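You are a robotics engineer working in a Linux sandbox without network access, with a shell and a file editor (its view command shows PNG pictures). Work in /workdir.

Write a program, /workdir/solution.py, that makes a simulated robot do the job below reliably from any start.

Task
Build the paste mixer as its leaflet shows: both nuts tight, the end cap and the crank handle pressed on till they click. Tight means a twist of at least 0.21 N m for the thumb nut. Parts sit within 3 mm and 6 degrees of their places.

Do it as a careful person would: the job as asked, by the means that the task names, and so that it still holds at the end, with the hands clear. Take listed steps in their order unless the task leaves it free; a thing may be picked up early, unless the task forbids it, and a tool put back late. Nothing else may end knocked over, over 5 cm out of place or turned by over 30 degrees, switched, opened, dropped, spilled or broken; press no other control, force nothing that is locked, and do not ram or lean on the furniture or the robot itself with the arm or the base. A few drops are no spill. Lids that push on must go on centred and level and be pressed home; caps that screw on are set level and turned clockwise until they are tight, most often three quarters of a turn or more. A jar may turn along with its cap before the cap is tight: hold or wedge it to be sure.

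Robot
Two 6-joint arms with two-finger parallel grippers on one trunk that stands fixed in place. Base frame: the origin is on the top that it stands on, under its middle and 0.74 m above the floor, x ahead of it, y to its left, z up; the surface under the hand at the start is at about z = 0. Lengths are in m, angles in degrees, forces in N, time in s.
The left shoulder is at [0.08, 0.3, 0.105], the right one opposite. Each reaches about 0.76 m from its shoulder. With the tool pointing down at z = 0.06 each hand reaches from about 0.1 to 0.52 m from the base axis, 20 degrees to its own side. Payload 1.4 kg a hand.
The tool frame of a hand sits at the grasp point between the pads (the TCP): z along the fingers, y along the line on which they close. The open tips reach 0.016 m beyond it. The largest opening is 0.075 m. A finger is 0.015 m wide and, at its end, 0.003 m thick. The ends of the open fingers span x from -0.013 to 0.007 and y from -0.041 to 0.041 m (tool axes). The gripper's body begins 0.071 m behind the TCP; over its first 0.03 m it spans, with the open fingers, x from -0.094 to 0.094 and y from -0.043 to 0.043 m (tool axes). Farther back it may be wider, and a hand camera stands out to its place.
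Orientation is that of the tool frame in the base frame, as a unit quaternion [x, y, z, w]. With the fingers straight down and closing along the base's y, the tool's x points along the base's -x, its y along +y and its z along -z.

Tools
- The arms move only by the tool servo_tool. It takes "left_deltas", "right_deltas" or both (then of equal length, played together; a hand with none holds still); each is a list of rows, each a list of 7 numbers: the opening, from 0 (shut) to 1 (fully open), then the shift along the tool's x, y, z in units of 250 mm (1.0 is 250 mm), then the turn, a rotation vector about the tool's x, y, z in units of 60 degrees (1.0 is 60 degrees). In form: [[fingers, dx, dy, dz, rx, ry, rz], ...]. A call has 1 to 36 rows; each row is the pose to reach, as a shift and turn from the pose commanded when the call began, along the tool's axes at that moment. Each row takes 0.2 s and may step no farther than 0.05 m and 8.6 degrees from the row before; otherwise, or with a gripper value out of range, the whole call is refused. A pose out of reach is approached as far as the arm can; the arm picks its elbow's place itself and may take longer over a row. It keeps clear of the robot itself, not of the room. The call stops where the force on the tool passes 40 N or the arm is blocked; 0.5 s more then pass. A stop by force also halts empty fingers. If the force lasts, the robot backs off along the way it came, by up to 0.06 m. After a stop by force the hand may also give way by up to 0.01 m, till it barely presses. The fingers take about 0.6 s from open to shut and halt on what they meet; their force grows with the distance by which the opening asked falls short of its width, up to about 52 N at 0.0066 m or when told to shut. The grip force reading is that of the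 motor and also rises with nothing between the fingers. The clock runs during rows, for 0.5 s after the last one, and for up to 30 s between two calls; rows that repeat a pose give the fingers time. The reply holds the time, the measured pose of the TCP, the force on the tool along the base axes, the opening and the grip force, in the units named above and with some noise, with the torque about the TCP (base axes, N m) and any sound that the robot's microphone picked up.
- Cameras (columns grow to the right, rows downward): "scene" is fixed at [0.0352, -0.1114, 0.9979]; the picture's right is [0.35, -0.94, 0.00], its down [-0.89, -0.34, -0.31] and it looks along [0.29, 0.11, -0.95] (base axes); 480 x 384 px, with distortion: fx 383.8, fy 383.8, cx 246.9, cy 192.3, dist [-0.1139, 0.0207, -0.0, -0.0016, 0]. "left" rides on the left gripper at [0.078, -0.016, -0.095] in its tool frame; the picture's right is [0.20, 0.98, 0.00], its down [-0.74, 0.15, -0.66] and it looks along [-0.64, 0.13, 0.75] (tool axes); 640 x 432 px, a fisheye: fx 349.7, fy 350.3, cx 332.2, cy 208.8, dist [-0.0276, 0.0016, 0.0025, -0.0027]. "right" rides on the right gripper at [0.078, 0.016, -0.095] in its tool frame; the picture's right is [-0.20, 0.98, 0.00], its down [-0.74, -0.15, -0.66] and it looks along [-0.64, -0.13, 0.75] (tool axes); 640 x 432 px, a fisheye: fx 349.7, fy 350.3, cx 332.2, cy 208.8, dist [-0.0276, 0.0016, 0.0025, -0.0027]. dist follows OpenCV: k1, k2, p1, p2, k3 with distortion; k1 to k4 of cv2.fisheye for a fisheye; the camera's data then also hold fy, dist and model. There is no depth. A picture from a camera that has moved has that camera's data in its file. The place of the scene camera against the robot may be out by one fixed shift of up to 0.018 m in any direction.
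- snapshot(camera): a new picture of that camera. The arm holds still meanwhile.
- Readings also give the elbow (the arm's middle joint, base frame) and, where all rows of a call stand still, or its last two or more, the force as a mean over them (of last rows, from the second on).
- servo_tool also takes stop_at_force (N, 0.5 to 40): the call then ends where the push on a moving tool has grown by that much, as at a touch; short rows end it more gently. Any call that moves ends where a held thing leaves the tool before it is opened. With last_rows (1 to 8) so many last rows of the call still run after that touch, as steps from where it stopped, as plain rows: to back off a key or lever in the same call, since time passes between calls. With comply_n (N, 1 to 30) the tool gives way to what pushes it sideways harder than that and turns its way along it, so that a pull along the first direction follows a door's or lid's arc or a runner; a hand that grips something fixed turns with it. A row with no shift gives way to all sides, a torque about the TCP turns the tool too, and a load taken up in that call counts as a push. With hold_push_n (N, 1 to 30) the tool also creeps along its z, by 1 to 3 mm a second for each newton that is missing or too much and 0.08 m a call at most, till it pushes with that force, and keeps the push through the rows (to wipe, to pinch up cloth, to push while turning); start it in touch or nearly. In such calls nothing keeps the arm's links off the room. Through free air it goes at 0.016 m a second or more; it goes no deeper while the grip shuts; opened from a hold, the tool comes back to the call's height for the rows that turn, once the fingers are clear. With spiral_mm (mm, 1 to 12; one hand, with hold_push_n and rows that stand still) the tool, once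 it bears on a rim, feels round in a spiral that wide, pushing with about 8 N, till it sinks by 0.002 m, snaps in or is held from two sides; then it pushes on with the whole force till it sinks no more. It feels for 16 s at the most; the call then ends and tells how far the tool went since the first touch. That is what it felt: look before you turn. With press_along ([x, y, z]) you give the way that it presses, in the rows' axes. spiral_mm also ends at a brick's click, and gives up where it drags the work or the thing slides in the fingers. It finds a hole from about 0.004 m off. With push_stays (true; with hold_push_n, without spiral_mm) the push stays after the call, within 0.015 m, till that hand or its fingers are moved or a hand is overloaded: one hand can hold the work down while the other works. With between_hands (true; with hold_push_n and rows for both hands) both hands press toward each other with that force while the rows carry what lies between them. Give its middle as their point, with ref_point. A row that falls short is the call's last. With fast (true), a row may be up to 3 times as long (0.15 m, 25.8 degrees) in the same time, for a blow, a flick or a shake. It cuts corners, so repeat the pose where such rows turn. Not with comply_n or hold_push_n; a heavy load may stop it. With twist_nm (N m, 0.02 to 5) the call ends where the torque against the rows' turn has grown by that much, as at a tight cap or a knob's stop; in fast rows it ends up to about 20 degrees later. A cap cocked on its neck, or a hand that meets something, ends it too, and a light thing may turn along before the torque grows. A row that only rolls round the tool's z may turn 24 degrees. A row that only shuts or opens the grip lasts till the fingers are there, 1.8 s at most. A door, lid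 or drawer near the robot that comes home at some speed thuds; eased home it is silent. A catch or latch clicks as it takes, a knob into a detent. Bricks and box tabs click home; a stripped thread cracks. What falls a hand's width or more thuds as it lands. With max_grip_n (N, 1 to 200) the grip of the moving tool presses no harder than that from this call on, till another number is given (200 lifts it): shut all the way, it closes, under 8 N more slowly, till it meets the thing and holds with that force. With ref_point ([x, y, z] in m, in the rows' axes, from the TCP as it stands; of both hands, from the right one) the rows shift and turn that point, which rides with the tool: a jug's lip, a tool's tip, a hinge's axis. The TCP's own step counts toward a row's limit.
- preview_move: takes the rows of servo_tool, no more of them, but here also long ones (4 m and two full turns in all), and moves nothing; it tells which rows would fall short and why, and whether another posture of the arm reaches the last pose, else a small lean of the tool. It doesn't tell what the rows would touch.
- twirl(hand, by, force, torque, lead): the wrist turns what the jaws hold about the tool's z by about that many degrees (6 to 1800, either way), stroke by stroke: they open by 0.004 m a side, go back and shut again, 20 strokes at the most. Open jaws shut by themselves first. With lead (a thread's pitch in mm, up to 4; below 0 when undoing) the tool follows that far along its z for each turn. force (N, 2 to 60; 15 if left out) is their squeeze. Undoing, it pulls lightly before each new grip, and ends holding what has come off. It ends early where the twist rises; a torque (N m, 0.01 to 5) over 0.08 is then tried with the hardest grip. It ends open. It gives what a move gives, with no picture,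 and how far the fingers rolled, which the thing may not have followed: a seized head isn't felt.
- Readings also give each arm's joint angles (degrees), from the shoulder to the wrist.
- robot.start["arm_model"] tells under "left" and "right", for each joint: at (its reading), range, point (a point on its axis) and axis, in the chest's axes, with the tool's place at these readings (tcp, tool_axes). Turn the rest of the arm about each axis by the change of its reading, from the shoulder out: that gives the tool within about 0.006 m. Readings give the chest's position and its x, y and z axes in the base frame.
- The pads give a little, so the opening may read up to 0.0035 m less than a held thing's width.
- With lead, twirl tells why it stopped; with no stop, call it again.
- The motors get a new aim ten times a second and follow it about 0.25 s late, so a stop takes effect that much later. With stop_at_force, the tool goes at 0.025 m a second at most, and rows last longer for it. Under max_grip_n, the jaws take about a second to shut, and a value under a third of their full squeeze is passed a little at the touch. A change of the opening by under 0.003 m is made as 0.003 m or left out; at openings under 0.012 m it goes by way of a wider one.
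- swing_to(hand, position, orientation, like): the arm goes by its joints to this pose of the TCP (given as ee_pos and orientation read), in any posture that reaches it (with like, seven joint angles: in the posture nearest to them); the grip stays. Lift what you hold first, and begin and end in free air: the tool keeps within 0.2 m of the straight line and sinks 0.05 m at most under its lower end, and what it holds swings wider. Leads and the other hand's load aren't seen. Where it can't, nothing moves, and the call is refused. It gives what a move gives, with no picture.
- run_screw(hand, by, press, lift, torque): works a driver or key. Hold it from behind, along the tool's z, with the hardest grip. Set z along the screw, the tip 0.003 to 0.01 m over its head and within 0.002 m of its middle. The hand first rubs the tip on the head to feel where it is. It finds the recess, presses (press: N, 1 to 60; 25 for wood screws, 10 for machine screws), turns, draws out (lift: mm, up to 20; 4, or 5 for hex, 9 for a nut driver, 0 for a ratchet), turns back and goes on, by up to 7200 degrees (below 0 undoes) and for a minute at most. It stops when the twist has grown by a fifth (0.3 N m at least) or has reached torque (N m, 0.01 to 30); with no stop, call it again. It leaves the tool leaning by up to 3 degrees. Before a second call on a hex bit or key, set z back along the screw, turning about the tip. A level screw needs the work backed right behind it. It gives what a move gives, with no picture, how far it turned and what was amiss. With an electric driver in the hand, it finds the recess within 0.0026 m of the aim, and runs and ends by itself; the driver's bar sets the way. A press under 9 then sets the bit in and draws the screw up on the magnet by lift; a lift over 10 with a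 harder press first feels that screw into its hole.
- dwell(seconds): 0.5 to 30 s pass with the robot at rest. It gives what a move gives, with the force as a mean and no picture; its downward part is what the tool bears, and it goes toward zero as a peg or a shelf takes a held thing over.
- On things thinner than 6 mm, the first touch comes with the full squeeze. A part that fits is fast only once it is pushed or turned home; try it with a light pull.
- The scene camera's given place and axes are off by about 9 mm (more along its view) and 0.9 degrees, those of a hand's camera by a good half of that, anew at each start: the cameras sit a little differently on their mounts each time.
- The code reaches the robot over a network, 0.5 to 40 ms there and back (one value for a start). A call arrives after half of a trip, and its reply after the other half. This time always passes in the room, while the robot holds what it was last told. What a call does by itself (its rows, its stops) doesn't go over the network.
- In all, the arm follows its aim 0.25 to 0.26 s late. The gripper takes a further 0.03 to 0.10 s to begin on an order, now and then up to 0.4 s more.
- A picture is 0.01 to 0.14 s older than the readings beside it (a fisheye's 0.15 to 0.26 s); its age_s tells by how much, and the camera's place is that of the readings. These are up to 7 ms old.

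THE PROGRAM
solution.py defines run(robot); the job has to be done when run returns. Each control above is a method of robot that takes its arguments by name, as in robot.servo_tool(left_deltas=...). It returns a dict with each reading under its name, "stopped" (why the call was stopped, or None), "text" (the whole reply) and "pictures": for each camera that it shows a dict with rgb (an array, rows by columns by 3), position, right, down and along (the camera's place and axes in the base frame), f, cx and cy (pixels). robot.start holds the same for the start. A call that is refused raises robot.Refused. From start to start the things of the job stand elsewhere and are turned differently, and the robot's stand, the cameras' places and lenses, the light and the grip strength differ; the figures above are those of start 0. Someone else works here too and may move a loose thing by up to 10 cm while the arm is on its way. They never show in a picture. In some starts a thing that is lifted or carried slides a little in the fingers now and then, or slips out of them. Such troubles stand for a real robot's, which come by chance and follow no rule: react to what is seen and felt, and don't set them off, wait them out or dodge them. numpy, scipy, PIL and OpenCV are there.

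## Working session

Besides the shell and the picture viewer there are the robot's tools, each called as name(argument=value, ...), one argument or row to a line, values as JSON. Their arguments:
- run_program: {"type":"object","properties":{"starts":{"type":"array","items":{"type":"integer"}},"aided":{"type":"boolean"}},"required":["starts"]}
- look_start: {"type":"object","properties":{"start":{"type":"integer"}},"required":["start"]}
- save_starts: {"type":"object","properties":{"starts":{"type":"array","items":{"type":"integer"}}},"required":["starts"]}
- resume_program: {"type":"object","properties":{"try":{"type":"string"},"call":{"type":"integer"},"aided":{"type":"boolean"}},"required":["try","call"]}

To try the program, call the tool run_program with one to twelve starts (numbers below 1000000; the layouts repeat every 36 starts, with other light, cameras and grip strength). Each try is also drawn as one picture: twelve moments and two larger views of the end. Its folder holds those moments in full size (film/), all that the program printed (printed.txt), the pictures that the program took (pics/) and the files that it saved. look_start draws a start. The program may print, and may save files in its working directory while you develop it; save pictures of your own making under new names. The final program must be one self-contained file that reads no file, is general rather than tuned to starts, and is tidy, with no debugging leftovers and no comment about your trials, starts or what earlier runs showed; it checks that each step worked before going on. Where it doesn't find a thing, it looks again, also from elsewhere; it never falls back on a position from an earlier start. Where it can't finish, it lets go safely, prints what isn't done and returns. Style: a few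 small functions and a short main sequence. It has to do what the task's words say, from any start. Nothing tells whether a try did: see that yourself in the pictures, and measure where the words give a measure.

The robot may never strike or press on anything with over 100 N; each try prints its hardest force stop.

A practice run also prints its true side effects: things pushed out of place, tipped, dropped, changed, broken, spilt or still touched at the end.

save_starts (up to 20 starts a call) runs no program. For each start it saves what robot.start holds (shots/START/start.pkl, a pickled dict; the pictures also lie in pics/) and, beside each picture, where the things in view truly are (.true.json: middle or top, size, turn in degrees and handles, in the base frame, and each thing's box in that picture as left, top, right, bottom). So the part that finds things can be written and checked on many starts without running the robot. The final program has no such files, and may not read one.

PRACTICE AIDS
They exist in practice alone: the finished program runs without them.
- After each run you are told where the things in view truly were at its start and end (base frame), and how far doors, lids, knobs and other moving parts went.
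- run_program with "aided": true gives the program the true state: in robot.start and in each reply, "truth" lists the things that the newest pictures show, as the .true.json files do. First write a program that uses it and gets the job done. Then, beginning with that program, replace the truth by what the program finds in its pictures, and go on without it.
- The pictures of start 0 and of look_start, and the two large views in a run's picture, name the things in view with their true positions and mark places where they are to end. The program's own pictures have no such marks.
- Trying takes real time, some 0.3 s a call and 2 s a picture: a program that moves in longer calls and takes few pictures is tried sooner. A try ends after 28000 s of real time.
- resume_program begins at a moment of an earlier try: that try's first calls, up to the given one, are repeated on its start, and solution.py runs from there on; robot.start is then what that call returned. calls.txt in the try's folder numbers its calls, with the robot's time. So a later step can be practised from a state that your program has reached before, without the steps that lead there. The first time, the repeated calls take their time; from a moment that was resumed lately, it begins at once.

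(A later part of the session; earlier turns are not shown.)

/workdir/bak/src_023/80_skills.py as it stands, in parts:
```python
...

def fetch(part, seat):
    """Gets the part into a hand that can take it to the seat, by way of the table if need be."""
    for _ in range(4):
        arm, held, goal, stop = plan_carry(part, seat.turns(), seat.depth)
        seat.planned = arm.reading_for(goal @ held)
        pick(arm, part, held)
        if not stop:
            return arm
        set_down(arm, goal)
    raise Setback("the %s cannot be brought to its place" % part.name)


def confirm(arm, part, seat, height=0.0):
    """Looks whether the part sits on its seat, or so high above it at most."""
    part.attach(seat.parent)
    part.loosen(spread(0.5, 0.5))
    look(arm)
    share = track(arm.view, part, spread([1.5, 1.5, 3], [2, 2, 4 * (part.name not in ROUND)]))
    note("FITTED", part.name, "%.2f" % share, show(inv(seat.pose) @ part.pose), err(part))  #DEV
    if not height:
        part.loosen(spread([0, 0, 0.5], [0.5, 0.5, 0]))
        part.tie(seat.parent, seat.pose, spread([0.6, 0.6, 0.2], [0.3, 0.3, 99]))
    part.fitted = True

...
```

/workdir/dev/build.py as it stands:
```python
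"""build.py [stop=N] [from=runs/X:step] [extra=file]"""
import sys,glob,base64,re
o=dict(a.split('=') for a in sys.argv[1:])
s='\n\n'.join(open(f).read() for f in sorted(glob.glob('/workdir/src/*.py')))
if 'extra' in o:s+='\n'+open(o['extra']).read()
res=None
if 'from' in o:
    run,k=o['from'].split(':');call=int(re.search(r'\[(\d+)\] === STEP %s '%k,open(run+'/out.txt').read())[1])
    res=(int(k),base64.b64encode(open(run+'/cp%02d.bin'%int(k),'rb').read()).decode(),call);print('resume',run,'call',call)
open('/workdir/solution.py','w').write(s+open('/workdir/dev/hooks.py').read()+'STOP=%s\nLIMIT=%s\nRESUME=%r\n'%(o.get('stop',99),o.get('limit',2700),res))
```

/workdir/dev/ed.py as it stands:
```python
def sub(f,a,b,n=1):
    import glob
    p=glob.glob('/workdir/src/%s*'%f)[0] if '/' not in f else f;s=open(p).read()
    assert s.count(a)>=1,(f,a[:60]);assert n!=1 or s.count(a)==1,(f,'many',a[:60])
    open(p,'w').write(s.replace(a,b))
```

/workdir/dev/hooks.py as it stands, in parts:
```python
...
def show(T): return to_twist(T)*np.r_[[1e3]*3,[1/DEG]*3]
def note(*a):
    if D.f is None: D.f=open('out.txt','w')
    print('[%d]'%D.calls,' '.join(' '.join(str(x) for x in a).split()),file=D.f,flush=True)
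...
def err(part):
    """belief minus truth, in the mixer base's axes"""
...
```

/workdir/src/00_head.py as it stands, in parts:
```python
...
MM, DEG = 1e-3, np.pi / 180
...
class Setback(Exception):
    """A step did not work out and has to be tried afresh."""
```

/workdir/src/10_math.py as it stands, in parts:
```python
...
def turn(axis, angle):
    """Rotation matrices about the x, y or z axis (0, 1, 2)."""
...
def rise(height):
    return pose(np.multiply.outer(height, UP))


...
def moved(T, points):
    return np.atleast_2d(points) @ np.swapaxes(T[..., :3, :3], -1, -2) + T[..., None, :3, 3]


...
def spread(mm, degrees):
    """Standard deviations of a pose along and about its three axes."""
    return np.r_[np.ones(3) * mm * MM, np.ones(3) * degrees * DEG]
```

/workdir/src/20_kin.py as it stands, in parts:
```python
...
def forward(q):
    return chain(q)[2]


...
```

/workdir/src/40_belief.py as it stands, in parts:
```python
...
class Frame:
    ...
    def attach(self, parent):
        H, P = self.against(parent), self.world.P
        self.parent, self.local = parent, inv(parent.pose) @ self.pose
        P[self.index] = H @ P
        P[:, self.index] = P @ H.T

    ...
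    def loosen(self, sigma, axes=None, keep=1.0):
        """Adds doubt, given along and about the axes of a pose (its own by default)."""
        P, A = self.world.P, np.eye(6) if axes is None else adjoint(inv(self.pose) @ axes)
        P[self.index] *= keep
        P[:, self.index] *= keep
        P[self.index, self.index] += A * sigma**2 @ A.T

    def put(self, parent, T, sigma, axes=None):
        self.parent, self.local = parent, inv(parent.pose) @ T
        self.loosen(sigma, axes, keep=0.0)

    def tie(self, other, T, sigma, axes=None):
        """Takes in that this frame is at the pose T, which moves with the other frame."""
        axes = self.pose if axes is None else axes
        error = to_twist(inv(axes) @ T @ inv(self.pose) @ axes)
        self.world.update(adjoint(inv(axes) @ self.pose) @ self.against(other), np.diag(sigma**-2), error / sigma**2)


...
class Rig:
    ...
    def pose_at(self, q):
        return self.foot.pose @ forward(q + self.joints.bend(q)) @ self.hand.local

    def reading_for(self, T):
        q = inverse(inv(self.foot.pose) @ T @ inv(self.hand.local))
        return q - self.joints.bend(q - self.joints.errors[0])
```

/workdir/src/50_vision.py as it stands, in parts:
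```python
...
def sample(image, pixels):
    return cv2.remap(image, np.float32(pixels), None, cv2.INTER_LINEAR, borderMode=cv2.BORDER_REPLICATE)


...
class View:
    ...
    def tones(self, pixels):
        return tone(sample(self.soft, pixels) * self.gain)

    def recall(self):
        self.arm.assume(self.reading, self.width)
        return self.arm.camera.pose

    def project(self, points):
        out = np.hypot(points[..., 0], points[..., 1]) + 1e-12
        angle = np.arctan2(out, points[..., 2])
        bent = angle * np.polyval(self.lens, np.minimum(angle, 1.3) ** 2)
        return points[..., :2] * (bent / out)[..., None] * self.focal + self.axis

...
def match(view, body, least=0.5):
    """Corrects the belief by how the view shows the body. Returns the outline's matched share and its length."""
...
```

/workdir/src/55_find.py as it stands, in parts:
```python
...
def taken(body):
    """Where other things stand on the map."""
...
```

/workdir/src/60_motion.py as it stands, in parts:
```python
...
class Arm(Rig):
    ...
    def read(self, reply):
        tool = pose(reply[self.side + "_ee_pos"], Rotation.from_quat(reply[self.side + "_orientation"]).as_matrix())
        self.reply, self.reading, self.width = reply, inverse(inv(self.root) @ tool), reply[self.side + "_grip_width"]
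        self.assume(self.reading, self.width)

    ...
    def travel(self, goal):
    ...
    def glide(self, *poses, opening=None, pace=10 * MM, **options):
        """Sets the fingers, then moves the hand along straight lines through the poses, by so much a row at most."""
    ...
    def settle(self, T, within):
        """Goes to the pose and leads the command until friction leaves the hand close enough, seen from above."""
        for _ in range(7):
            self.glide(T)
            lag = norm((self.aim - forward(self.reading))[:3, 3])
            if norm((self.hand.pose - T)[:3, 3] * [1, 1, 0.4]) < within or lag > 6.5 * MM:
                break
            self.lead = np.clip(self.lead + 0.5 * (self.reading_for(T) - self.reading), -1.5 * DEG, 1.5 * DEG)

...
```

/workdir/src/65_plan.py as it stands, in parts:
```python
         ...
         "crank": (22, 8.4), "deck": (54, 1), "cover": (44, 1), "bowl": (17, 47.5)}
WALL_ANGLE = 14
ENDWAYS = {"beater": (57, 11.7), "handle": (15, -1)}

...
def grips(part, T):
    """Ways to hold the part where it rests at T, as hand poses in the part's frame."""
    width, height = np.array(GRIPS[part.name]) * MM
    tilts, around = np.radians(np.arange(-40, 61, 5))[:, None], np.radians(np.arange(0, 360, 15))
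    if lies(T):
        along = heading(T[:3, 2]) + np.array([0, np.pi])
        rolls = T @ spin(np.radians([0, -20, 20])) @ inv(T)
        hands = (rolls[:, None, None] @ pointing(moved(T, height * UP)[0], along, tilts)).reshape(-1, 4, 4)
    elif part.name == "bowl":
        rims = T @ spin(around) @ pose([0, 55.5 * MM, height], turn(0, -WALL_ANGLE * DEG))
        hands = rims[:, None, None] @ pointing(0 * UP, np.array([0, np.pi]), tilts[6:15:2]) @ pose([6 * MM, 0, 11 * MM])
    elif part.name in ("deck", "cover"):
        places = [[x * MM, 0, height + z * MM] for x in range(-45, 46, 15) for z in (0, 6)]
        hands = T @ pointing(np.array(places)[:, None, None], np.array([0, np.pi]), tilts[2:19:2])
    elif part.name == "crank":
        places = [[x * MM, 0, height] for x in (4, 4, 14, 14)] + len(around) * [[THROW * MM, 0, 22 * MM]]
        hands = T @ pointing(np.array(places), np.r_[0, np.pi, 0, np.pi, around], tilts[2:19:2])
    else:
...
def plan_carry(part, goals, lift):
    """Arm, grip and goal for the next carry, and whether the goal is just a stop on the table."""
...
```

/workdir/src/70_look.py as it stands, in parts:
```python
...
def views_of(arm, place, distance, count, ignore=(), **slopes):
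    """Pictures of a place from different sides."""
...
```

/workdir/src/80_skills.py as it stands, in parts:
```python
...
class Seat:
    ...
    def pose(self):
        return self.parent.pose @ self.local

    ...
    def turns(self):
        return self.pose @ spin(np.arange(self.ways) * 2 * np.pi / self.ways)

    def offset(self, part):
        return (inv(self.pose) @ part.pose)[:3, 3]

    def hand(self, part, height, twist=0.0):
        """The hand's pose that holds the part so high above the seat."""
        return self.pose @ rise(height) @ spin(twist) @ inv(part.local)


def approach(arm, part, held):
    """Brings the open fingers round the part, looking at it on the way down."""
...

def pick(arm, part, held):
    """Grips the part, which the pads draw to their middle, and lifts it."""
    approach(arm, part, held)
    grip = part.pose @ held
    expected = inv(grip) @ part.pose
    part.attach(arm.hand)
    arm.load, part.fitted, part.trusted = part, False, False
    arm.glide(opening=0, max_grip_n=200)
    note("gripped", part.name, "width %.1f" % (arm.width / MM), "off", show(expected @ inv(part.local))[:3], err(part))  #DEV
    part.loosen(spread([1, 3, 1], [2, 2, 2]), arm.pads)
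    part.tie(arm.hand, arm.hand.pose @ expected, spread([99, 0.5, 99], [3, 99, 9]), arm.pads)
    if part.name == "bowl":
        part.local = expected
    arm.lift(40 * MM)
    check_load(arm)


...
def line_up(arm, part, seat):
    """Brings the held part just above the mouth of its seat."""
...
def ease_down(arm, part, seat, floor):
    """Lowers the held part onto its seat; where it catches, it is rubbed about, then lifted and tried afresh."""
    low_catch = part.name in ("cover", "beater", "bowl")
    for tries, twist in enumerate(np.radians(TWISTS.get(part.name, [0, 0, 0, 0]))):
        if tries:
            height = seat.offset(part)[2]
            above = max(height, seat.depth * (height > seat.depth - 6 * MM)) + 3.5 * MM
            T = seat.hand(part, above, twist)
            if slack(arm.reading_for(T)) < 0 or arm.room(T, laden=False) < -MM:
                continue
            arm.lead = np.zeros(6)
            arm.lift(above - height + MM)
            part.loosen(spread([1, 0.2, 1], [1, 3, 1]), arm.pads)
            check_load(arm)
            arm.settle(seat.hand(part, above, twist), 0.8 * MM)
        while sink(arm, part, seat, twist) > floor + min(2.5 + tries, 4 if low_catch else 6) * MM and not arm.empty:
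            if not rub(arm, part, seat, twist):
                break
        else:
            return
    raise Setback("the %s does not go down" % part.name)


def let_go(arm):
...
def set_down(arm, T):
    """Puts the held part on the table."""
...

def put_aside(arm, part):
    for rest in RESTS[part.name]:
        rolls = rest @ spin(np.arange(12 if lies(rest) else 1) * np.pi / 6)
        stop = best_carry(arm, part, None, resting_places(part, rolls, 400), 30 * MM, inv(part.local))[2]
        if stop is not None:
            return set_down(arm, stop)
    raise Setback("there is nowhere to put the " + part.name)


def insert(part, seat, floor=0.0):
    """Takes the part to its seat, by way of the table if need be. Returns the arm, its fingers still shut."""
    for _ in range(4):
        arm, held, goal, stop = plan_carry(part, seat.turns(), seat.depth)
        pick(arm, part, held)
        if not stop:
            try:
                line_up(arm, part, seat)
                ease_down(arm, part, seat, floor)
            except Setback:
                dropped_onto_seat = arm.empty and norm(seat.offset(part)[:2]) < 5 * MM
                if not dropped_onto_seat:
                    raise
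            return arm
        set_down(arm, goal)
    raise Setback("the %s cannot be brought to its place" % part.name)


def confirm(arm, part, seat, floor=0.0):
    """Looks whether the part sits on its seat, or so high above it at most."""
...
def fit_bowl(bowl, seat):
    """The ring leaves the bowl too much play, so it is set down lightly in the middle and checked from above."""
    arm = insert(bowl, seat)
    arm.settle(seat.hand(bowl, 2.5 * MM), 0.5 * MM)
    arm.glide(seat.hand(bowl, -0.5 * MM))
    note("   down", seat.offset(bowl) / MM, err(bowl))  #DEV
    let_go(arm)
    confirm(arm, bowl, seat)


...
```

```bash
cd /workdir; cp -r src bak/src_027; cat > /tmp/e.py <<'EOF'
import sys;sys.path.insert(0,'/workdir/dev')
from ed import sub
sub('65','WALL_ANGLE = 14\n','')
sub('65','-WALL_ANGLE * DEG','-16 * DEG')
sub('60','''        """Goes to the pose and leads the command until friction leaves the hand close enough, seen from above."""
        for _ in range(7):
            self.glide(T)
            lag = norm((self.aim - forward(self.reading))[:3, 3])
            if norm((self.hand.pose - T)[:3, 3] * [1, 1, 0.4]) < within or lag > 6.5 * MM:''','''        """Goes to the pose and leads the command until friction leaves the hand's load close enough, seen from above."""
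        load = self.load.local if self.load else np.eye(4)
        for _ in range(7):
            self.glide(T)
            lag = norm((self.aim - forward(self.reading))[:3, 3])
            if norm(((self.hand.pose - T) @ load)[:3, 3] * [1, 1, 0.4]) < within or lag > 6.5 * MM:''')
sub('80','''def insert(part, seat, floor=0.0):
    """Takes the part to its seat, by way of the table if need be. Returns the arm, its fingers still shut."""
    for _ in range(4):
        arm, held, goal, stop = plan_carry(part, seat.turns(), seat.depth)
        pick(arm, part, held)
        if not stop:
            try:
                line_up(arm, part, seat)
                ease_down(arm, part, seat, floor)
            except Setback:
                dropped_onto_seat = arm.empty and norm(seat.offset(part)[:2]) < 5 * MM
                if not dropped_onto_seat:
                    raise
            return arm
        set_down(arm, goal)
    raise Setback("the %s cannot be brought to its place" % part.name)
''','''def fetch(part, seat):
    """Picks the part up in a grip that reaches its seat, by way of the table if need be. Returns the arm."""
    for _ in range(4):
        arm, held, goal, stop = plan_carry(part, seat.turns(), seat.depth)
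        pick(arm, part, held)
        if not stop:
            return arm
        set_down(arm, goal)
    raise Setback("the %s cannot be brought to its place" % part.name)


def insert(part, seat, floor=0.0):
    """Slides the part onto its seat. Returns the arm, its fingers still shut."""
    arm = fetch(part, seat)
    try:
        line_up(arm, part, seat)
        ease_down(arm, part, seat, floor)
    except Setback:
        dropped_onto_seat = arm.empty and norm(seat.offset(part)[:2]) < 5 * MM
        if not dropped_onto_seat:
            raise
    return arm
''')
sub('80','''    """The ring leaves the bowl too much play, so it is set down lightly in the middle and checked from above."""
    arm = insert(bowl, seat)
    arm.settle(seat.hand(bowl, 2.5 * MM), 0.5 * MM)
    arm.glide(seat.hand(bowl, -0.5 * MM))
    note("   down", seat.offset(bowl) / MM, err(bowl))  #DEV
    let_go(arm)
    confirm(arm, bowl, seat)
''','''    """The ring leaves the bowl too much play, so it is checked from above and shifted till it is in the middle."""
    arm = fetch(bowl, seat)
    line_up(arm, bowl, seat)
    for tries in range(8):
        arm.settle(seat.hand(bowl, 1.5 * MM), 0.5 * MM)
        grip = arm.reading
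        note("   down", seat.offset(bowl) / MM, err(bowl))  #DEV
        let_go(arm)
        confirm(arm, bowl, seat)
        for view in views_of(arm, bowl.centre, 0.2, 1, [bowl], steepest=0, flattest=10):
            sight_rim(view, bowl, seat)
        note("   RIM", seat.offset(bowl) / MM, err(bowl))  #DEV
        if norm(seat.offset(bowl)) < (1.5 + tries / 8) * MM:
            return
        arm.travel(arm.reading_for(rise(35 * MM) @ arm.pose_at(grip)))
        arm.settle(arm.pose_at(grip), 0.7 * MM)
        grasp(arm, bowl)
        arm.settle(seat.hand(bowl, 4 * MM), 0.7 * MM)
    raise Setback("the bowl does not come to rest in the middle")
''')
sub('80','low_catch = part.name in ("cover", "beater", "bowl")','low_catch = part.name in ("cover", "beater")')
sub('80','''def pick(arm, part, held):
    """Grips the part, which the pads draw to their middle, and lifts it."""
    approach(arm, part, held)
    grip = part.pose @ held
    expected = inv(grip) @ part.pose
    part.attach(arm.hand)
    arm.load, part.fitted, part.trusted = part, False, False
    arm.glide(opening=0, max_grip_n=200)
    note("gripped", part.name, "width %.1f" % (arm.width / MM), "off", show(expected @ inv(part.local))[:3], err(part))  #DEV
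    part.loosen(spread([1, 3, 1], [2, 2, 2]), arm.pads)
    part.tie(arm.hand, arm.hand.pose @ expected, spread([99, 0.5, 99], [3, 99, 9]), arm.pads)
    if part.name == "bowl":
        part.local = expected
''','''def grasp(arm, part):
    part.attach(arm.hand)
    arm.load, part.fitted, part.trusted = part, False, False
    arm.glide(opening=0, max_grip_n=200)


def pick(arm, part, held):
    """Grips the part, which the pads draw to their middle, and lifts it."""
    approach(arm, part, held)
    arm.way_back = part.pose, inv(held)
    grasp(arm, part)
    note("gripped", part.name, "width %.1f" % (arm.width / MM), "off", show(inv(held) @ inv(part.local))[:3], err(part))  #DEV
    part.loosen(spread([1, 3, 1], [2, 2, 2]), arm.pads)
    part.tie(arm.hand, arm.hand.pose @ inv(held), spread([99, 0.5, 99], [3, 99, 9]), arm.pads)
    if part.name == "bowl":
        part.local = inv(held)
''')
sub('80','''def put_aside(arm, part):
    for rest''','''def put_aside(arm, part):
    """Puts the held part on a free spot, or failing that back where it was taken."""
    for rest''')
sub('80','''    raise Setback("there is nowhere to put the " + part.name)''','''    source, part.local = arm.way_back
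    set_down(arm, source)''')
s=open('/workdir/src/55_find.py').read()
s+='''

def sight_rim(view, bowl, seat):
    """Finds the bowl near its seat by its rim, which is a dark ring when seen from straight above."""
    match(view, seat.parent)
    shifts = np.dstack(np.meshgrid(*2 * [np.arange(-8, 8.1, 0.25)], 0)).reshape(-1, 1, 3) * MM
    rim = turn(2, np.radians(np.arange(0, 360, 4))) @ [54.7 * MM, 0, 47 * MM]
    pixels = view.project(moved(inv(view.recall()) @ seat.pose, shifts + rim))
    brightness = view.tones(pixels)[..., 0] @ sample(view.clear, pixels).min(0)
    bowl.put(seat.parent, seat.pose @ pose(shifts[brightness.argmin(), 0]), spread(0.5, 0.3))
'''
open('/workdir/src/55_find.py','w').write(s)
EOF
python3 /tmp/e.py; python3 dev/build.py stop=3 limit=1500; cat dev/sum.py dev/st.sh
```

```text
"""sum.py RUNPREFIX : one-line-per-trouble summary"""
import sys,glob,re
for d in sorted(glob.glob('/workdir/runs/%s_start*'%sys.argv[1]),key=lambda d:int(d.split('start')[1])):
    try:L=open(d+'/out.txt').read().splitlines()
    except Exception: print(d,'no out');continue
    print('##',d.split('/')[-1],L[-1][:80]);step='';rubs={};stops=[];ev={}
    for l in L:
        if '=== STEP' in l: step=' '.join(l.split(' t ')[0].split()[3:])
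        if ' rub ' in l: k=step.split()[0];rubs[k]=rubs.get(k,0)+1
        if ' plan ' in l and ' stop ' in l: stops.append(step)
        if 'Traceback' in l: print('  ',step,'|',l[-330:])
        elif 'SETBACK' in l or '!!' in l or 'LIMIT' in l:
            m=re.match(r'\[(\d+)\] (.*)',l)
            t=re.sub(r'[-\d.,\[\]]+ ?','',m[2].replace('servo_tool ','').replace('SETBACK ',''))[:60]
            ev.setdefault((step,t),[]).append(m[1])
    for (s,t),c in ev.items():print('  ',s,'|',t,'@'+','.join(c[:6]))
    print('   last',step,'| rubs',' '.join('%s:%d'%x for x in rubs.items()),'| relays',' '.join(s.split()[0] for s in stops))
#!/bin/bash
# st.sh RUN START STEP
awk "/=== STEP $3 /{f=1} /=== STEP $(($3+1)) /{f=0} f" /workdir/runs/$1_start$2/out.txt | sed -E 's/servo_tool //; s/; the commanded pose is now the measured one//; s/\[ /[/g'
```

run_program(
  starts=[40,41,42,43,44,45,54,38],
  aided=true,
)

```text
start 40: the program ran to its end; ended at 288 s after 260 calls; force stops 0; side effects: none; picture: runs/028_start40/film.png
truly, at the start (base frame, m): mixer base middle [0.341, -0.104, 0.066], turned -81.0 degrees; mixer bowl middle [0.158, 0.164, 0.024], turned -122.0 degrees; gear deck middle [0.383, 0.21, 0.025], turned -78.0 degrees; gear cover middle [0.463, 0.227, 0.015], turned -78.0 degrees; long sleeve middle [0.096, -0.047, 0.028], turned 106.0 degrees; short sleeve middle [0.207, -0.048, 0.015], turned -108.0 degrees; beater middle [0.472, 0.019, 0.013], turned 32.0 degrees; small gear middle [0.255, -0.418, 0.01], turned 133.0 degrees; short sleeve middle [0.38, -0.332, 0.015], turned 103.0 degrees; beater middle [0.493, -0.453, 0.013], turned -144.0 degrees; bush middle [0.503, -0.14, 0.004], turned -8.0 degrees; drive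 gear middle [0.293, -0.321, 0.035], turned 10.0 degrees; crank arm middle [0.215, -0.176, 0.015], turned 114.0 degrees; thumb nut middle [0.214, -0.333, 0.007], turned -33.0 degrees; thumb nut middle [0.476, -0.192, 0.007], turned 107.0 degrees; crank handle middle [0.5, -0.066, 0.011], turned -150.0 degrees
truly, at the end (base frame, m): mixer base middle [0.341, -0.104, 0.066], turned -81.0 degrees; mixer bowl middle [0.339, -0.105, 0.04], turned -159.0 degrees; gear deck middle [0.383, 0.21, 0.025], turned -78.0 degrees; gear cover middle [0.463, 0.227, 0.015], turned -78.0 degrees; long sleeve middle [0.358, -0.207, 0.044], turned -170.0 degrees; short sleeve middle [0.207, -0.048, 0.015], turned -108.0 degrees; beater middle [0.472, 0.019, 0.013], turned 32.0 degrees; small gear middle [0.255, -0.418, 0.01], turned 133.0 degrees; long sleeve middle [0.324, -0.001, 0.044], turned 18.0 degrees; short sleeve middle [0.38, -0.332, 0.015], turned 103.0 degrees; beater middle [0.493, -0.453, 0.013], turned -144.0 degrees; small gear middle [0.149, -0.096, 0.01], turned 175.0 degrees; bush middle [0.503, -0.14, 0.004], turned -8.0 degrees; drive gear middle [0.293, -0.321, 0.035], turned 10.0 degrees; crank arm middle [0.215, -0.176, 0.015], turned 114.0 degrees; thumb nut middle [0.214, -0.333, 0.007], turned -33.0 degrees

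start 41: the program ran to its end; ended at 302 s after 274 calls; force stops 0; side effects: none; picture: runs/028_start41/film.png
truly, at the start (base frame, m): mixer base middle [0.355, -0.07, 0.066], turned -90.0 degrees; mixer bowl middle [0.158, 0.135, 0.024], turned 8.0 degrees; gear deck middle [0.396, 0.192, 0.025], turned -94.0 degrees; gear cover middle [0.477, 0.187, 0.015], turned -94.0 degrees; long sleeve middle [0.261, 0.127, 0.028], turned -134.0 degrees; short sleeve middle [0.345, -0.308, 0.015], turned -58.0 degrees; beater middle [0.59, -0.409, 0.013], turned 111.0 degrees; small gear middle [0.252, -0.254, 0.01], turned 169.0 degrees; long sleeve middle [0.22, -0.135, 0.028], turned -21.0 degrees; short sleeve middle [0.48, -0.008, 0.015], turned -121.0 degrees; beater middle [0.134, -0.437, 0.013], turned 81.0 degrees; small gear middle [0.205, -0.338, 0.01], turned -157.0 degrees; bush middle [0.249, -0.094, 0.004], turned 148.0 degrees; drive gear middle [0.408, -0.417, 0.035], turned -11.0 degrees; crank arm middle [0.074, -0.165, 0.015], turned -5.0 degrees; thumb nut middle [0.464, -0.187, 0.007], turned 19.0 degrees
truly, at the end (base frame, m): mixer base middle [0.355, -0.07, 0.066], turned -90.0 degrees; mixer bowl middle [0.354, -0.071, 0.04], turned -24.0 degrees; gear deck middle [0.396, 0.192, 0.025], turned -94.0 degrees; gear cover middle [0.477, 0.187, 0.015], turned -94.0 degrees; long sleeve middle [0.355, 0.034, 0.044], turned -134.0 degrees; short sleeve middle [0.345, -0.308, 0.015], turned -58.0 degrees; beater middle [0.59, -0.409, 0.013], turned 111.0 degrees; small gear middle [0.252, -0.254, 0.01], turned 169.0 degrees; long sleeve middle [0.355, -0.174, 0.044], turned -6.0 degrees; short sleeve middle [0.48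, -0.008, 0.015], turned -121.0 degrees; beater middle [0.134, -0.437, 0.013], turned 81.0 degrees; small gear middle [0.205, -0.338, 0.01], turned -157.0 degrees; bush middle [0.249, -0.094, 0.004], turned 148.0 degrees; drive gear middle [0.408, -0.417, 0.035], turned -11.0 degrees; crank arm middle [0.074, -0.165, 0.015], turned -5.0 degrees; thumb nut middle [0.464, -0.187, 0.007], turned 19.0 degrees

start 42: the program ran to its end; ended at 375 s after 325 calls; force stops 0; side effects: none; picture: runs/028_start42/film.png
truly, at the start (base frame, m): mixer base middle [0.355, 0.13, 0.066], turned -90.0 degrees; mixer bowl middle [0.276, 0.35, 0.024], turned -89.0 degrees; gear deck middle [0.395, 0.398, 0.025], turned -98.0 degrees; gear cover middle [0.476, 0.386, 0.015], turned -98.0 degrees; long sleeve middle [0.461, 0.114, 0.028], turned 16.0 degrees; short sleeve middle [0.194, 0.049, 0.015], turned -13.0 degrees; beater middle [0.473, -0.256, 0.013], turned 156.0 degrees; small gear middle [0.189, -0.179, 0.01], turned 163.0 degrees; long sleeve middle [0.515, 0.176, 0.028], turned -55.0 degrees; short sleeve middle [0.223, 0.115, 0.015], turned -122.0 degrees; beater middle [0.433, -0.036, 0.013], turned -38.0 degrees; small gear middle [0.261, -0.039, 0.01], turned 42.0 degrees; bush middle [0.121, 0.044, 0.004], turned 99.0 degrees; drive gear middle [0.469, 0.057, 0.035], turned 174.0 degrees; crank arm middle [0.366, -0.058, 0.015], turned -71.0 degrees; thumb nut middle [0.162, 0.28, 0.007], turned 138.0 degrees
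truly, at the end (base frame, m): mixer base middle [0.355, 0.13, 0.066], turned -90.0 degrees; mixer bowl middle [0.355, 0.13, 0.04], turned -120.0 degrees; gear deck middle [0.395, 0.398, 0.025], turned -98.0 degrees; gear cover middle [0.476, 0.386, 0.015], turned -98.0 degrees; long sleeve middle [0.355, 0.234, 0.044], turned 61.0 degrees; short sleeve middle [0.194, 0.049, 0.015], turned -13.0 degrees; beater middle [0.473, -0.256, 0.013], turned 156.0 degrees; small gear middle [0.189, -0.179, 0.01], turned 163.0 degrees; long sleeve middle [0.355, 0.026, 0.044], turned -115.0 degrees; short sleeve middle [0.223, 0.115, 0.015], turned -122.0 degrees; beater middle [0.433, -0.036, 0.013], turned -38.0 degrees; small gear middle [0.261, -0.039, 0.01], turned 42.0 degrees; bush middle [0.121, 0.044, 0.004], turned 99.0 degrees; drive gear middle [0.469, 0.057, 0.035], turned 174.0 degrees; crank arm middle [0.366, -0.058, 0.015], turned -71.0 degrees; thumb nut middle [0.162, 0.28, 0.007], turned 138.0 degrees

start 43: the program ran to its end; ended at 287 s after 250 calls; force stops 0; side effects: none; picture: runs/028_start43/film.png
truly, at the start (base frame, m): mixer base middle [0.346, -0.016, 0.066], turned -92.0 degrees; mixer bowl middle [0.227, 0.202, 0.024], turned 170.0 degrees; gear deck middle [0.399, 0.319, 0.024], turned 97.0 degrees; gear cover middle [0.476, 0.268, 0.015], turned -90.0 degrees; long sleeve middle [0.236, 0.09, 0.028], turned 42.0 degrees; short sleeve middle [0.153, -0.152, 0.015], turned 147.0 degrees; beater middle [0.338, -0.186, 0.013], turned 77.0 degrees; long sleeve middle [0.246, -0.019, 0.028], turned -147.0 degrees; short sleeve middle [0.416, 0.148, 0.015], turned 178.0 degrees; beater middle [0.278, -0.237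, 0.013], turned -109.0 degrees; small gear middle [0.477, 0.021, 0.01], turned 132.0 degrees; bush middle [0.21, 0.034, 0.004], turned 146.0 degrees; drive gear middle [0.429, -0.486, 0.035], turned -113.0 degrees; crank arm middle [0.346, -0.308, 0.015], turned 54.0 degrees; thumb nut middle [0.21, -0.084, 0.007], turned 111.0 degrees; thumb nut middle [0.493, -0.072, 0.007], turned 77.0 degrees
truly, at the end (base frame, m): mixer base middle [0.346, -0.016, 0.066], turned -92.0 degrees; mixer bowl middle [0.346, -0.017, 0.04], turned 140.0 degrees; gear deck middle [0.399, 0.319, 0.024], turned 97.0 degrees; gear cover middle [0.476, 0.268, 0.015], turned -90.0 degrees; long sleeve middle [0.349, 0.088, 0.044], turned 41.0 degrees; short sleeve middle [0.153, -0.152, 0.015], turned 147.0 degrees; beater middle [0.338, -0.186, 0.013], turned 77.0 degrees; small gear middle [0.141, -0.235, 0.01], turned -164.0 degrees; long sleeve middle [0.343, -0.12, 0.044], turned -148.0 degrees; short sleeve middle [0.416, 0.148, 0.015], turned 178.0 degrees; beater middle [0.278, -0.237, 0.013], turned -109.0 degrees; small gear middle [0.477, 0.021, 0.01], turned 132.0 degrees; bush middle [0.21, 0.034, 0.004], turned 146.0 degrees; drive gear middle [0.429, -0.486, 0.035], turned -113.0 degrees; crank arm middle [0.346, -0.308, 0.015], turned 54.0 degrees; thumb nut middle [0.21, -0.084, 0.007], turned 111.0 degrees

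start 44: the program ran to its end; ended at 350 s after 308 calls; force stops 0; side effects: none; picture: runs/028_start44/film.png
truly, at the start (base frame, m): mixer base middle [0.355, 0.03, 0.066], turned -90.0 degrees; mixer bowl middle [0.224, 0.305, 0.024], turned 85.0 degrees; gear deck middle [0.39, 0.315, 0.025], turned -93.0 degrees; gear cover middle [0.471, 0.31, 0.015], turned -93.0 degrees; long sleeve middle [0.46, 0.154, 0.028], turned -96.0 degrees; short sleeve middle [0.218, 0.095, 0.015], turned -10.0 degrees; beater middle [0.372, -0.212, 0.013], turned 158.0 degrees; small gear middle [0.329, -0.364, 0.01], turned 64.0 degrees; short sleeve middle [0.362, -0.298, 0.015], turned 57.0 degrees; beater middle [0.117, -0.129, 0.013], turned 93.0 degrees; small gear middle [0.561, -0.223, 0.01], turned 59.0 degrees; bush middle [0.223, 0.199, 0.004], turned -11.0 degrees; drive gear middle [0.214, -0.406, 0.035], turned -122.0 degrees; thumb nut middle [0.496, -0.005, 0.007], turned -20.0 degrees; thumb nut middle [0.099, -0.076, 0.007], turned 81.0 degrees; crank handle middle [0.227, -0.292, 0.011], turned -26.0 degrees
truly, at the end (base frame, m): mixer base middle [0.355, 0.03, 0.066], turned -90.0 degrees; mixer bowl middle [0.354, 0.029, 0.04], turned -56.0 degrees; gear deck middle [0.39, 0.315, 0.025], turned -93.0 degrees; gear cover middle [0.471, 0.31, 0.015], turned -93.0 degrees; long sleeve middle [0.355, 0.134, 0.044], turned -96.0 degrees; short sleeve middle [0.218, 0.095, 0.015], turned -10.0 degrees; beater middle [0.372, -0.212, 0.013], turned 158.0 degrees; small gear middle [0.329, -0.364, 0.01], turned 64.0 degrees; long sleeve middle [0.355, -0.074, 0.044], turned 11.0 degrees; short sleeve middle [0.362, -0.298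, 0.015], turned 57.0 degrees; beater middle [0.117, -0.129, 0.013], turned 93.0 degrees; small gear middle [0.561, -0.223, 0.01], turned 59.0 degrees; bush middle [0.223, 0.199, 0.004], turned -11.0 degrees; drive gear middle [0.214, -0.406, 0.035], turned -122.0 degrees; thumb nut middle [0.496, -0.005, 0.007], turned -20.0 degrees; thumb nut middle [0.099, -0.076, 0.007], turned 81.0 degrees

start 45: the program ran to its end; ended at 411 s after 376 calls; force stops 0; side effects: none; picture: runs/028_start45/film.png
truly, at the start (base frame, m): mixer base middle [0.353, 0.135, 0.066], turned -89.0 degrees; mixer bowl middle [0.246, 0.358, 0.024], turned 14.0 degrees; gear deck middle [0.395, 0.437, 0.025], turned -85.0 degrees; gear cover middle [0.477, 0.444, 0.015], turned -85.0 degrees; long sleeve middle [0.162, 0.05, 0.028], turned 100.0 degrees; short sleeve middle [0.507, 0.029, 0.015], turned 170.0 degrees; beater middle [0.227, 0.107, 0.013], turned -4.0 degrees; long sleeve middle [0.101, 0.073, 0.028], turned -173.0 degrees; short sleeve middle [0.49, 0.217, 0.015], turned -72.0 degrees; beater middle [0.492, -0.255, 0.013], turned 117.0 degrees; small gear middle [0.229, 0.234, 0.01], turned -179.0 degrees; bush middle [0.324, -0.164, 0.004], turned -96.0 degrees; drive gear middle [0.336, -0.078, 0.035], turned 47.0 degrees; crank arm middle [0.26, -0.133, 0.015], turned -74.0 degrees; thumb nut middle [0.119, 0.177, 0.007], turned -101.0 degrees; crank handle middle [0.552, -0.144, 0.011], turned -157.0 degrees
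truly, at the end (base frame, m): mixer base middle [0.353, 0.135, 0.066], turned -89.0 degrees; mixer bowl middle [0.354, 0.136, 0.04], turned -114.0 degrees; gear deck middle [0.395, 0.437, 0.025], turned -85.0 degrees; gear cover middle [0.477, 0.444, 0.015], turned -85.0 degrees; long sleeve middle [0.352, 0.239, 0.044], turned 86.0 degrees; short sleeve middle [0.507, 0.029, 0.015], turned 170.0 degrees; beater middle [0.227, 0.107, 0.013], turned -4.0 degrees; long sleeve middle [0.356, 0.031, 0.044], turned 68.0 degrees; short sleeve middle [0.49, 0.217, 0.015], turned -72.0 degrees; beater middle [0.492, -0.255, 0.013], turned 117.0 degrees; small gear middle [0.229, 0.234, 0.01], turned -179.0 degrees; bush middle [0.324, -0.164, 0.004], turned -96.0 degrees; drive gear middle [0.336, -0.078, 0.035], turned 47.0 degrees; crank arm middle [0.26, -0.133, 0.015], turned -74.0 degrees; thumb nut middle [0.119, 0.177, 0.007], turned -101.0 degrees; thumb nut middle [0.195, -0.128, 0.007], turned 129.0 degrees

start 54: the program ran to its end; ended at 355 s after 310 calls; force stops 0; side effects: none; picture: runs/028_start54/film.png
truly, at the start (base frame, m): mixer base middle [0.355, 0.33, 0.066], turned -90.0 degrees; mixer bowl middle [0.15, 0.49, 0.024], turned 24.0 degrees; gear deck middle [0.368, 0.609, 0.025], turned -80.0 degrees; gear cover middle [0.449, 0.624, 0.015], turned -80.0 degrees; long sleeve middle [0.236, 0.121, 0.028], turned -56.0 degrees; short sleeve middle [0.34, 0.126, 0.015], turned 169.0 degrees; beater middle [0.11, 0.163, 0.013], turned 65.0 degrees; small gear middle [0.099, 0.061, 0.01], turned -19.0 degrees; long sleeve middle [0.275, 0.51, 0.028], turned -133.0 degrees; short sleeve middle [0.26, 0.443, 0.015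], turned 79.0 degrees; beater middle [0.584, 0.063, 0.013], turned -40.0 degrees; small gear middle [0.236, 0.316, 0.01], turned -113.0 degrees; bush middle [0.319, 0.081, 0.004], turned -35.0 degrees; drive gear middle [0.283, 0.001, 0.035], turned -63.0 degrees; crank arm middle [0.487, 0.408, 0.015], turned 138.0 degrees; thumb nut middle [0.226, 0.242, 0.007], turned -15.0 degrees
truly, at the end (base frame, m): mixer base middle [0.355, 0.33, 0.066], turned -90.0 degrees; mixer bowl middle [0.354, 0.329, 0.04], turned -38.0 degrees; gear deck middle [0.368, 0.609, 0.025], turned -80.0 degrees; gear cover middle [0.449, 0.624, 0.015], turned -80.0 degrees; long sleeve middle [0.355, 0.226, 0.044], turned -56.0 degrees; short sleeve middle [0.34, 0.126, 0.015], turned 169.0 degrees; beater middle [0.11, 0.163, 0.013], turned 65.0 degrees; small gear middle [0.099, 0.061, 0.01], turned -19.0 degrees; long sleeve middle [0.356, 0.434, 0.044], turned -148.0 degrees; beater middle [0.584, 0.063, 0.013], turned -40.0 degrees; small gear middle [0.236, 0.316, 0.01], turned -113.0 degrees; bush middle [0.319, 0.081, 0.004], turned -35.0 degrees; drive gear middle [0.283, 0.001, 0.035], turned -63.0 degrees; crank arm middle [0.487, 0.408, 0.015], turned 138.0 degrees; thumb nut middle [0.226, 0.242, 0.007], turned -15.0 degrees; thumb nut middle [0.5, 0.265, 0.007], turned -14.0 degrees

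start 38: the program ran to its end; ended at 459 s after 401 calls; force stops 0; side effects: none; picture: runs/028_start38/film.png
truly, at the start (base frame, m): mixer base middle [0.305, 0.13, 0.066], turned -90.0 degrees; mixer bowl middle [0.183, 0.349, 0.024], turned -96.0 degrees; gear deck middle [0.339, 0.414, 0.025], turned -87.0 degrees; gear cover middle [0.421, 0.419, 0.015], turned -87.0 degrees; long sleeve middle [0.121, 0.129, 0.028], turned -154.0 degrees; short sleeve middle [0.221, 0.446, 0.015], turned -25.0 degrees; beater middle [0.43, 0.162, 0.013], turned 128.0 degrees; small gear middle [0.346, -0.179, 0.01], turned 94.0 degrees; long sleeve middle [0.405, 0.245, 0.028], turned -35.0 degrees; short sleeve middle [0.16, 0.177, 0.015], turned 91.0 degrees; beater middle [0.439, 0.006, 0.013], turned -170.0 degrees; small gear middle [0.376, -0.32, 0.01], turned 131.0 degrees; bush middle [0.538, -0.142, 0.004], turned 5.0 degrees; drive gear middle [0.225, -0.063, 0.035], turned -101.0 degrees; crank arm middle [0.116, -0.053, 0.015], turned -149.0 degrees; thumb nut middle [0.33, -0.122, 0.007], turned -102.0 degrees
truly, at the end (base frame, m): mixer base middle [0.305, 0.13, 0.066], turned -90.0 degrees; mixer bowl middle [0.304, 0.129, 0.04], turned -98.0 degrees; gear deck middle [0.339, 0.414, 0.025], turned -87.0 degrees; gear cover middle [0.421, 0.419, 0.015], turned -87.0 degrees; short sleeve middle [0.221, 0.446, 0.015], turned -25.0 degrees; beater middle [0.43, 0.162, 0.013], turned 128.0 degrees; small gear middle [0.346, -0.179, 0.01], turned 94.0 degrees; long sleeve middle [0.305, 0.234, 0.044], turned -153.0 degrees; short sleeve middle [0.16, 0.177, 0.015], turned 91.0 degrees; beater middle [0.439, 0.006, 0.013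], turned -170.0 degrees; small gear middle [0.376, -0.32, 0.01], turned 131.0 degrees; bush middle [0.538, -0.142, 0.004], turned 5.0 degrees; drive gear middle [0.225, -0.063, 0.035], turned -101.0 degrees; crank arm middle [0.116, -0.053, 0.015], turned -149.0 degrees; thumb nut middle [0.33, -0.122, 0.007], turned -102.0 degrees; thumb nut middle [0.17, 0.039, 0.007], turned -28.0 degrees
Setback: the long sleeve is not quite home
```

```bash
cd /workdir; for d in runs/028*; do echo $d; grep -E "RIM|down|SETBACK|END|STEP 3|Trace|Error" $d/out.txt; grep -c rub $d/out.txt; done
```

```text
runs/028_start38
[163] SETBACK the long sleeve is not quite home
[316] down [0. 0.4 1.4] | err [ 0.6 -1. 1.4] tilt 0/1
[323] RIM [1.5 1.3 0. ] | err [-0.2 0.5 0. ] tilt 0/0
[335] down [0.4 0.1 1.8] | err [ 2. -0.8 -1.2] tilt 0/0
[342] RIM [3.3 3. 0. ] | err [0. 1.3 0. ] tilt 0/0
[357] down [-0.2 0.1 1. ] | err [-2.1 4.8 0. ] tilt 0/1
[373] RIM [-2.5 -1. 0. ] | err [0. 1.5 0. ] tilt 0/0
[385] down [ 0.4 -0.1 1.3] | err [-1.8 3.4 -0.7] tilt 0/1
[401] RIM [-0.5 -0.8 -0. ] | err [-0.3 0.5 -0. ] tilt 0/0
[401] === STEP 3 deck t 459 real 545 cpu 45
[401] END t 459 real 545 cpu 45
14
runs/028_start40
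[236] down [-0.4 -0.3 1.4] | err [0.2 0.5 0.4] tilt 0/1
[243] RIM [1.2 1. 0. ] | err [-1. 0.8 -0. ] tilt 0/0
[253] down [-1.8 -1.8 0.6] | err [ 0.8 2.7 -0.4] tilt 1/1
[260] RIM [-1.3 -1. 0. ] | err [-0.9 0.5 0. ] tilt 0/0
[260] === STEP 3 deck t 288 real 354 cpu 36
[260] END t 288 real 354 cpu 36
0
runs/028_start41
[250] down [-0.1 -0.2 1.6] | err [-0.9 0.7 0.6] tilt 0/3
[257] RIM [ 4.8 -1. -0. ] | err [0.2 0.6 0. ] tilt 0/0
[267] down [-0.1 -0.4 0.8] | err [ 4.2 4.7 -2.2] tilt 0/3
[274] RIM [ 0. -1.3 0. ] | err [0.1 0.4 0. ] tilt 0/0
[274] === STEP 3 deck t 302 real 383 cpu 35
[274] END t 302 real 383 cpu 35
2
runs/028_start42
[266] down [-0.3 -0.4 1.2] | err [ 1.1 -1.5 1.2] tilt 0/1
[273] RIM [ 0.2 1.5 -0. ] | err [-0.2 -0. -0. ] tilt 0/0
[292] down [ 0.1 -0. 0.9] | err [-0. 0. -0.1] tilt 0/1
[300] RIM [ 1.3 2.5 -0. ] | err [-0.5 0.3 -0. ] tilt 0/0
[318] down [0.2 0. 1.3] | err [-1. 2.2 -1.7] tilt 0/1
[325] RIM [ 0.2 0.5 -0. ] | err [-0.3 0.5 0. ] tilt 0/0
[325] === STEP 3 deck t 375 real 436 cpu 38
[325] END t 375 real 436 cpu 38
0
runs/028_start43
[242] down [-0.6 -1.3 0.3] | err [ 0.7 -1.1 -0.7] tilt 0/1
[250] RIM [ 0. -0.2 -0. ] | err [-0.8 -0.2 -0. ] tilt 0/0
[250] === STEP 3 deck t 287 real 347 cpu 34
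[250] END t 287 real 347 cpu 34
0
runs/028_start44
[249] down [-0.1 0.2 0.6] | err [-1.9 2.2 -0.4] tilt 0/2
[256] RIM [ 2. -0. 0.] | err [-0.6 -0.4 0. ] tilt 0/0
[265] down [ 1. -0.8 -0.7] | err [-1.9 0.9 -1.7] tilt 1/1
[272] RIM [2.3 0. 0. ] | err [-0.4 0.4 0. ] tilt 0/0
[280] down [ 2.4 -3.1 -1.4] | err [-1.3 0.5 -1.4] tilt 1/0
[287] RIM [ 3.2 -2.2 0. ] | err [-0.3 0.1 0. ] tilt 0/0
[300] down [0.6 0.3 0.1] | err [-0.3 0.9 0.1] tilt 0/0
[308] RIM [1.8 0.3 0. ] | err [ 0.4 -0.1 0. ] tilt 0/0
[308] === STEP 3 deck t 350 real 419 cpu 37
[308] END t 350 real 419 cpu 37
0
runs/028_start45
[258] down [ 0.3 -0.1 1.6] | err [-1.9 0.8 -0.4] tilt 0/1
[265] RIM [ 3.3 -1. 0. ] | err [ 0.6 -1. 0. ] tilt 0/0
[276] down [-0.3 0.3 1.4] | err [-1. -1.6 -1.6] tilt 0/1
[283] RIM [ 2. -2.2 0. ] | err [-0.1 -1. 0. ] tilt 0/0
[301] down [-0.1 0.2 2.2] | err [ -5.1 -12.7 -5.8] tilt 0/24
[308] RIM [1.3 3.5 0. ] | err [ 0.3 -0.4 0. ] tilt 0/0
[324] down [-0. -0.7 0.5] | err [ 2.5 -4.5 -1.5] tilt 0/1
[331] RIM [-2.7 -0.5 -0. ] | err [ 0.7 -0.5 0. ] tilt 0/0
[347] down [-0.2 -0.6 0.8] | err [ 1.4 -3.3 -1.2] tilt 0/1
[354] RIM [-2. -1.5 -0. ] | err [-0.5 -0.7 -0. ] tilt 0/0
[369] down [0.3 0. 1. ] | err [ 0.2 -4.2 -2. ] tilt 0/1
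[376] RIM [-0.2 -0.3 0. ] | err [ 0.6 -1. 0. ] tilt 0/0
[376] === STEP 3 deck t 410 real 482 cpu 39
[376] END t 410 real 482 cpu 39
1
runs/028_start54
[279] down [-0.1 0.1 1.5] | err [ 0.9 -3.1 -0.5] tilt 0/1
[287] RIM [1.5 3.2 0. ] | err [-1.3 0.6 -0. ] tilt 0/0
[302] down [ 0.2 -0.4 1.6] | err [0.4 1.7 0.6] tilt 0/1
[310] RIM [-0.5 0. 0. ] | err [-1.4 0.8 0. ] tilt 0/0
[310] === STEP 3 deck t 355 real 422 cpu 39
[310] END t 355 real 422 cpu 39
0
```

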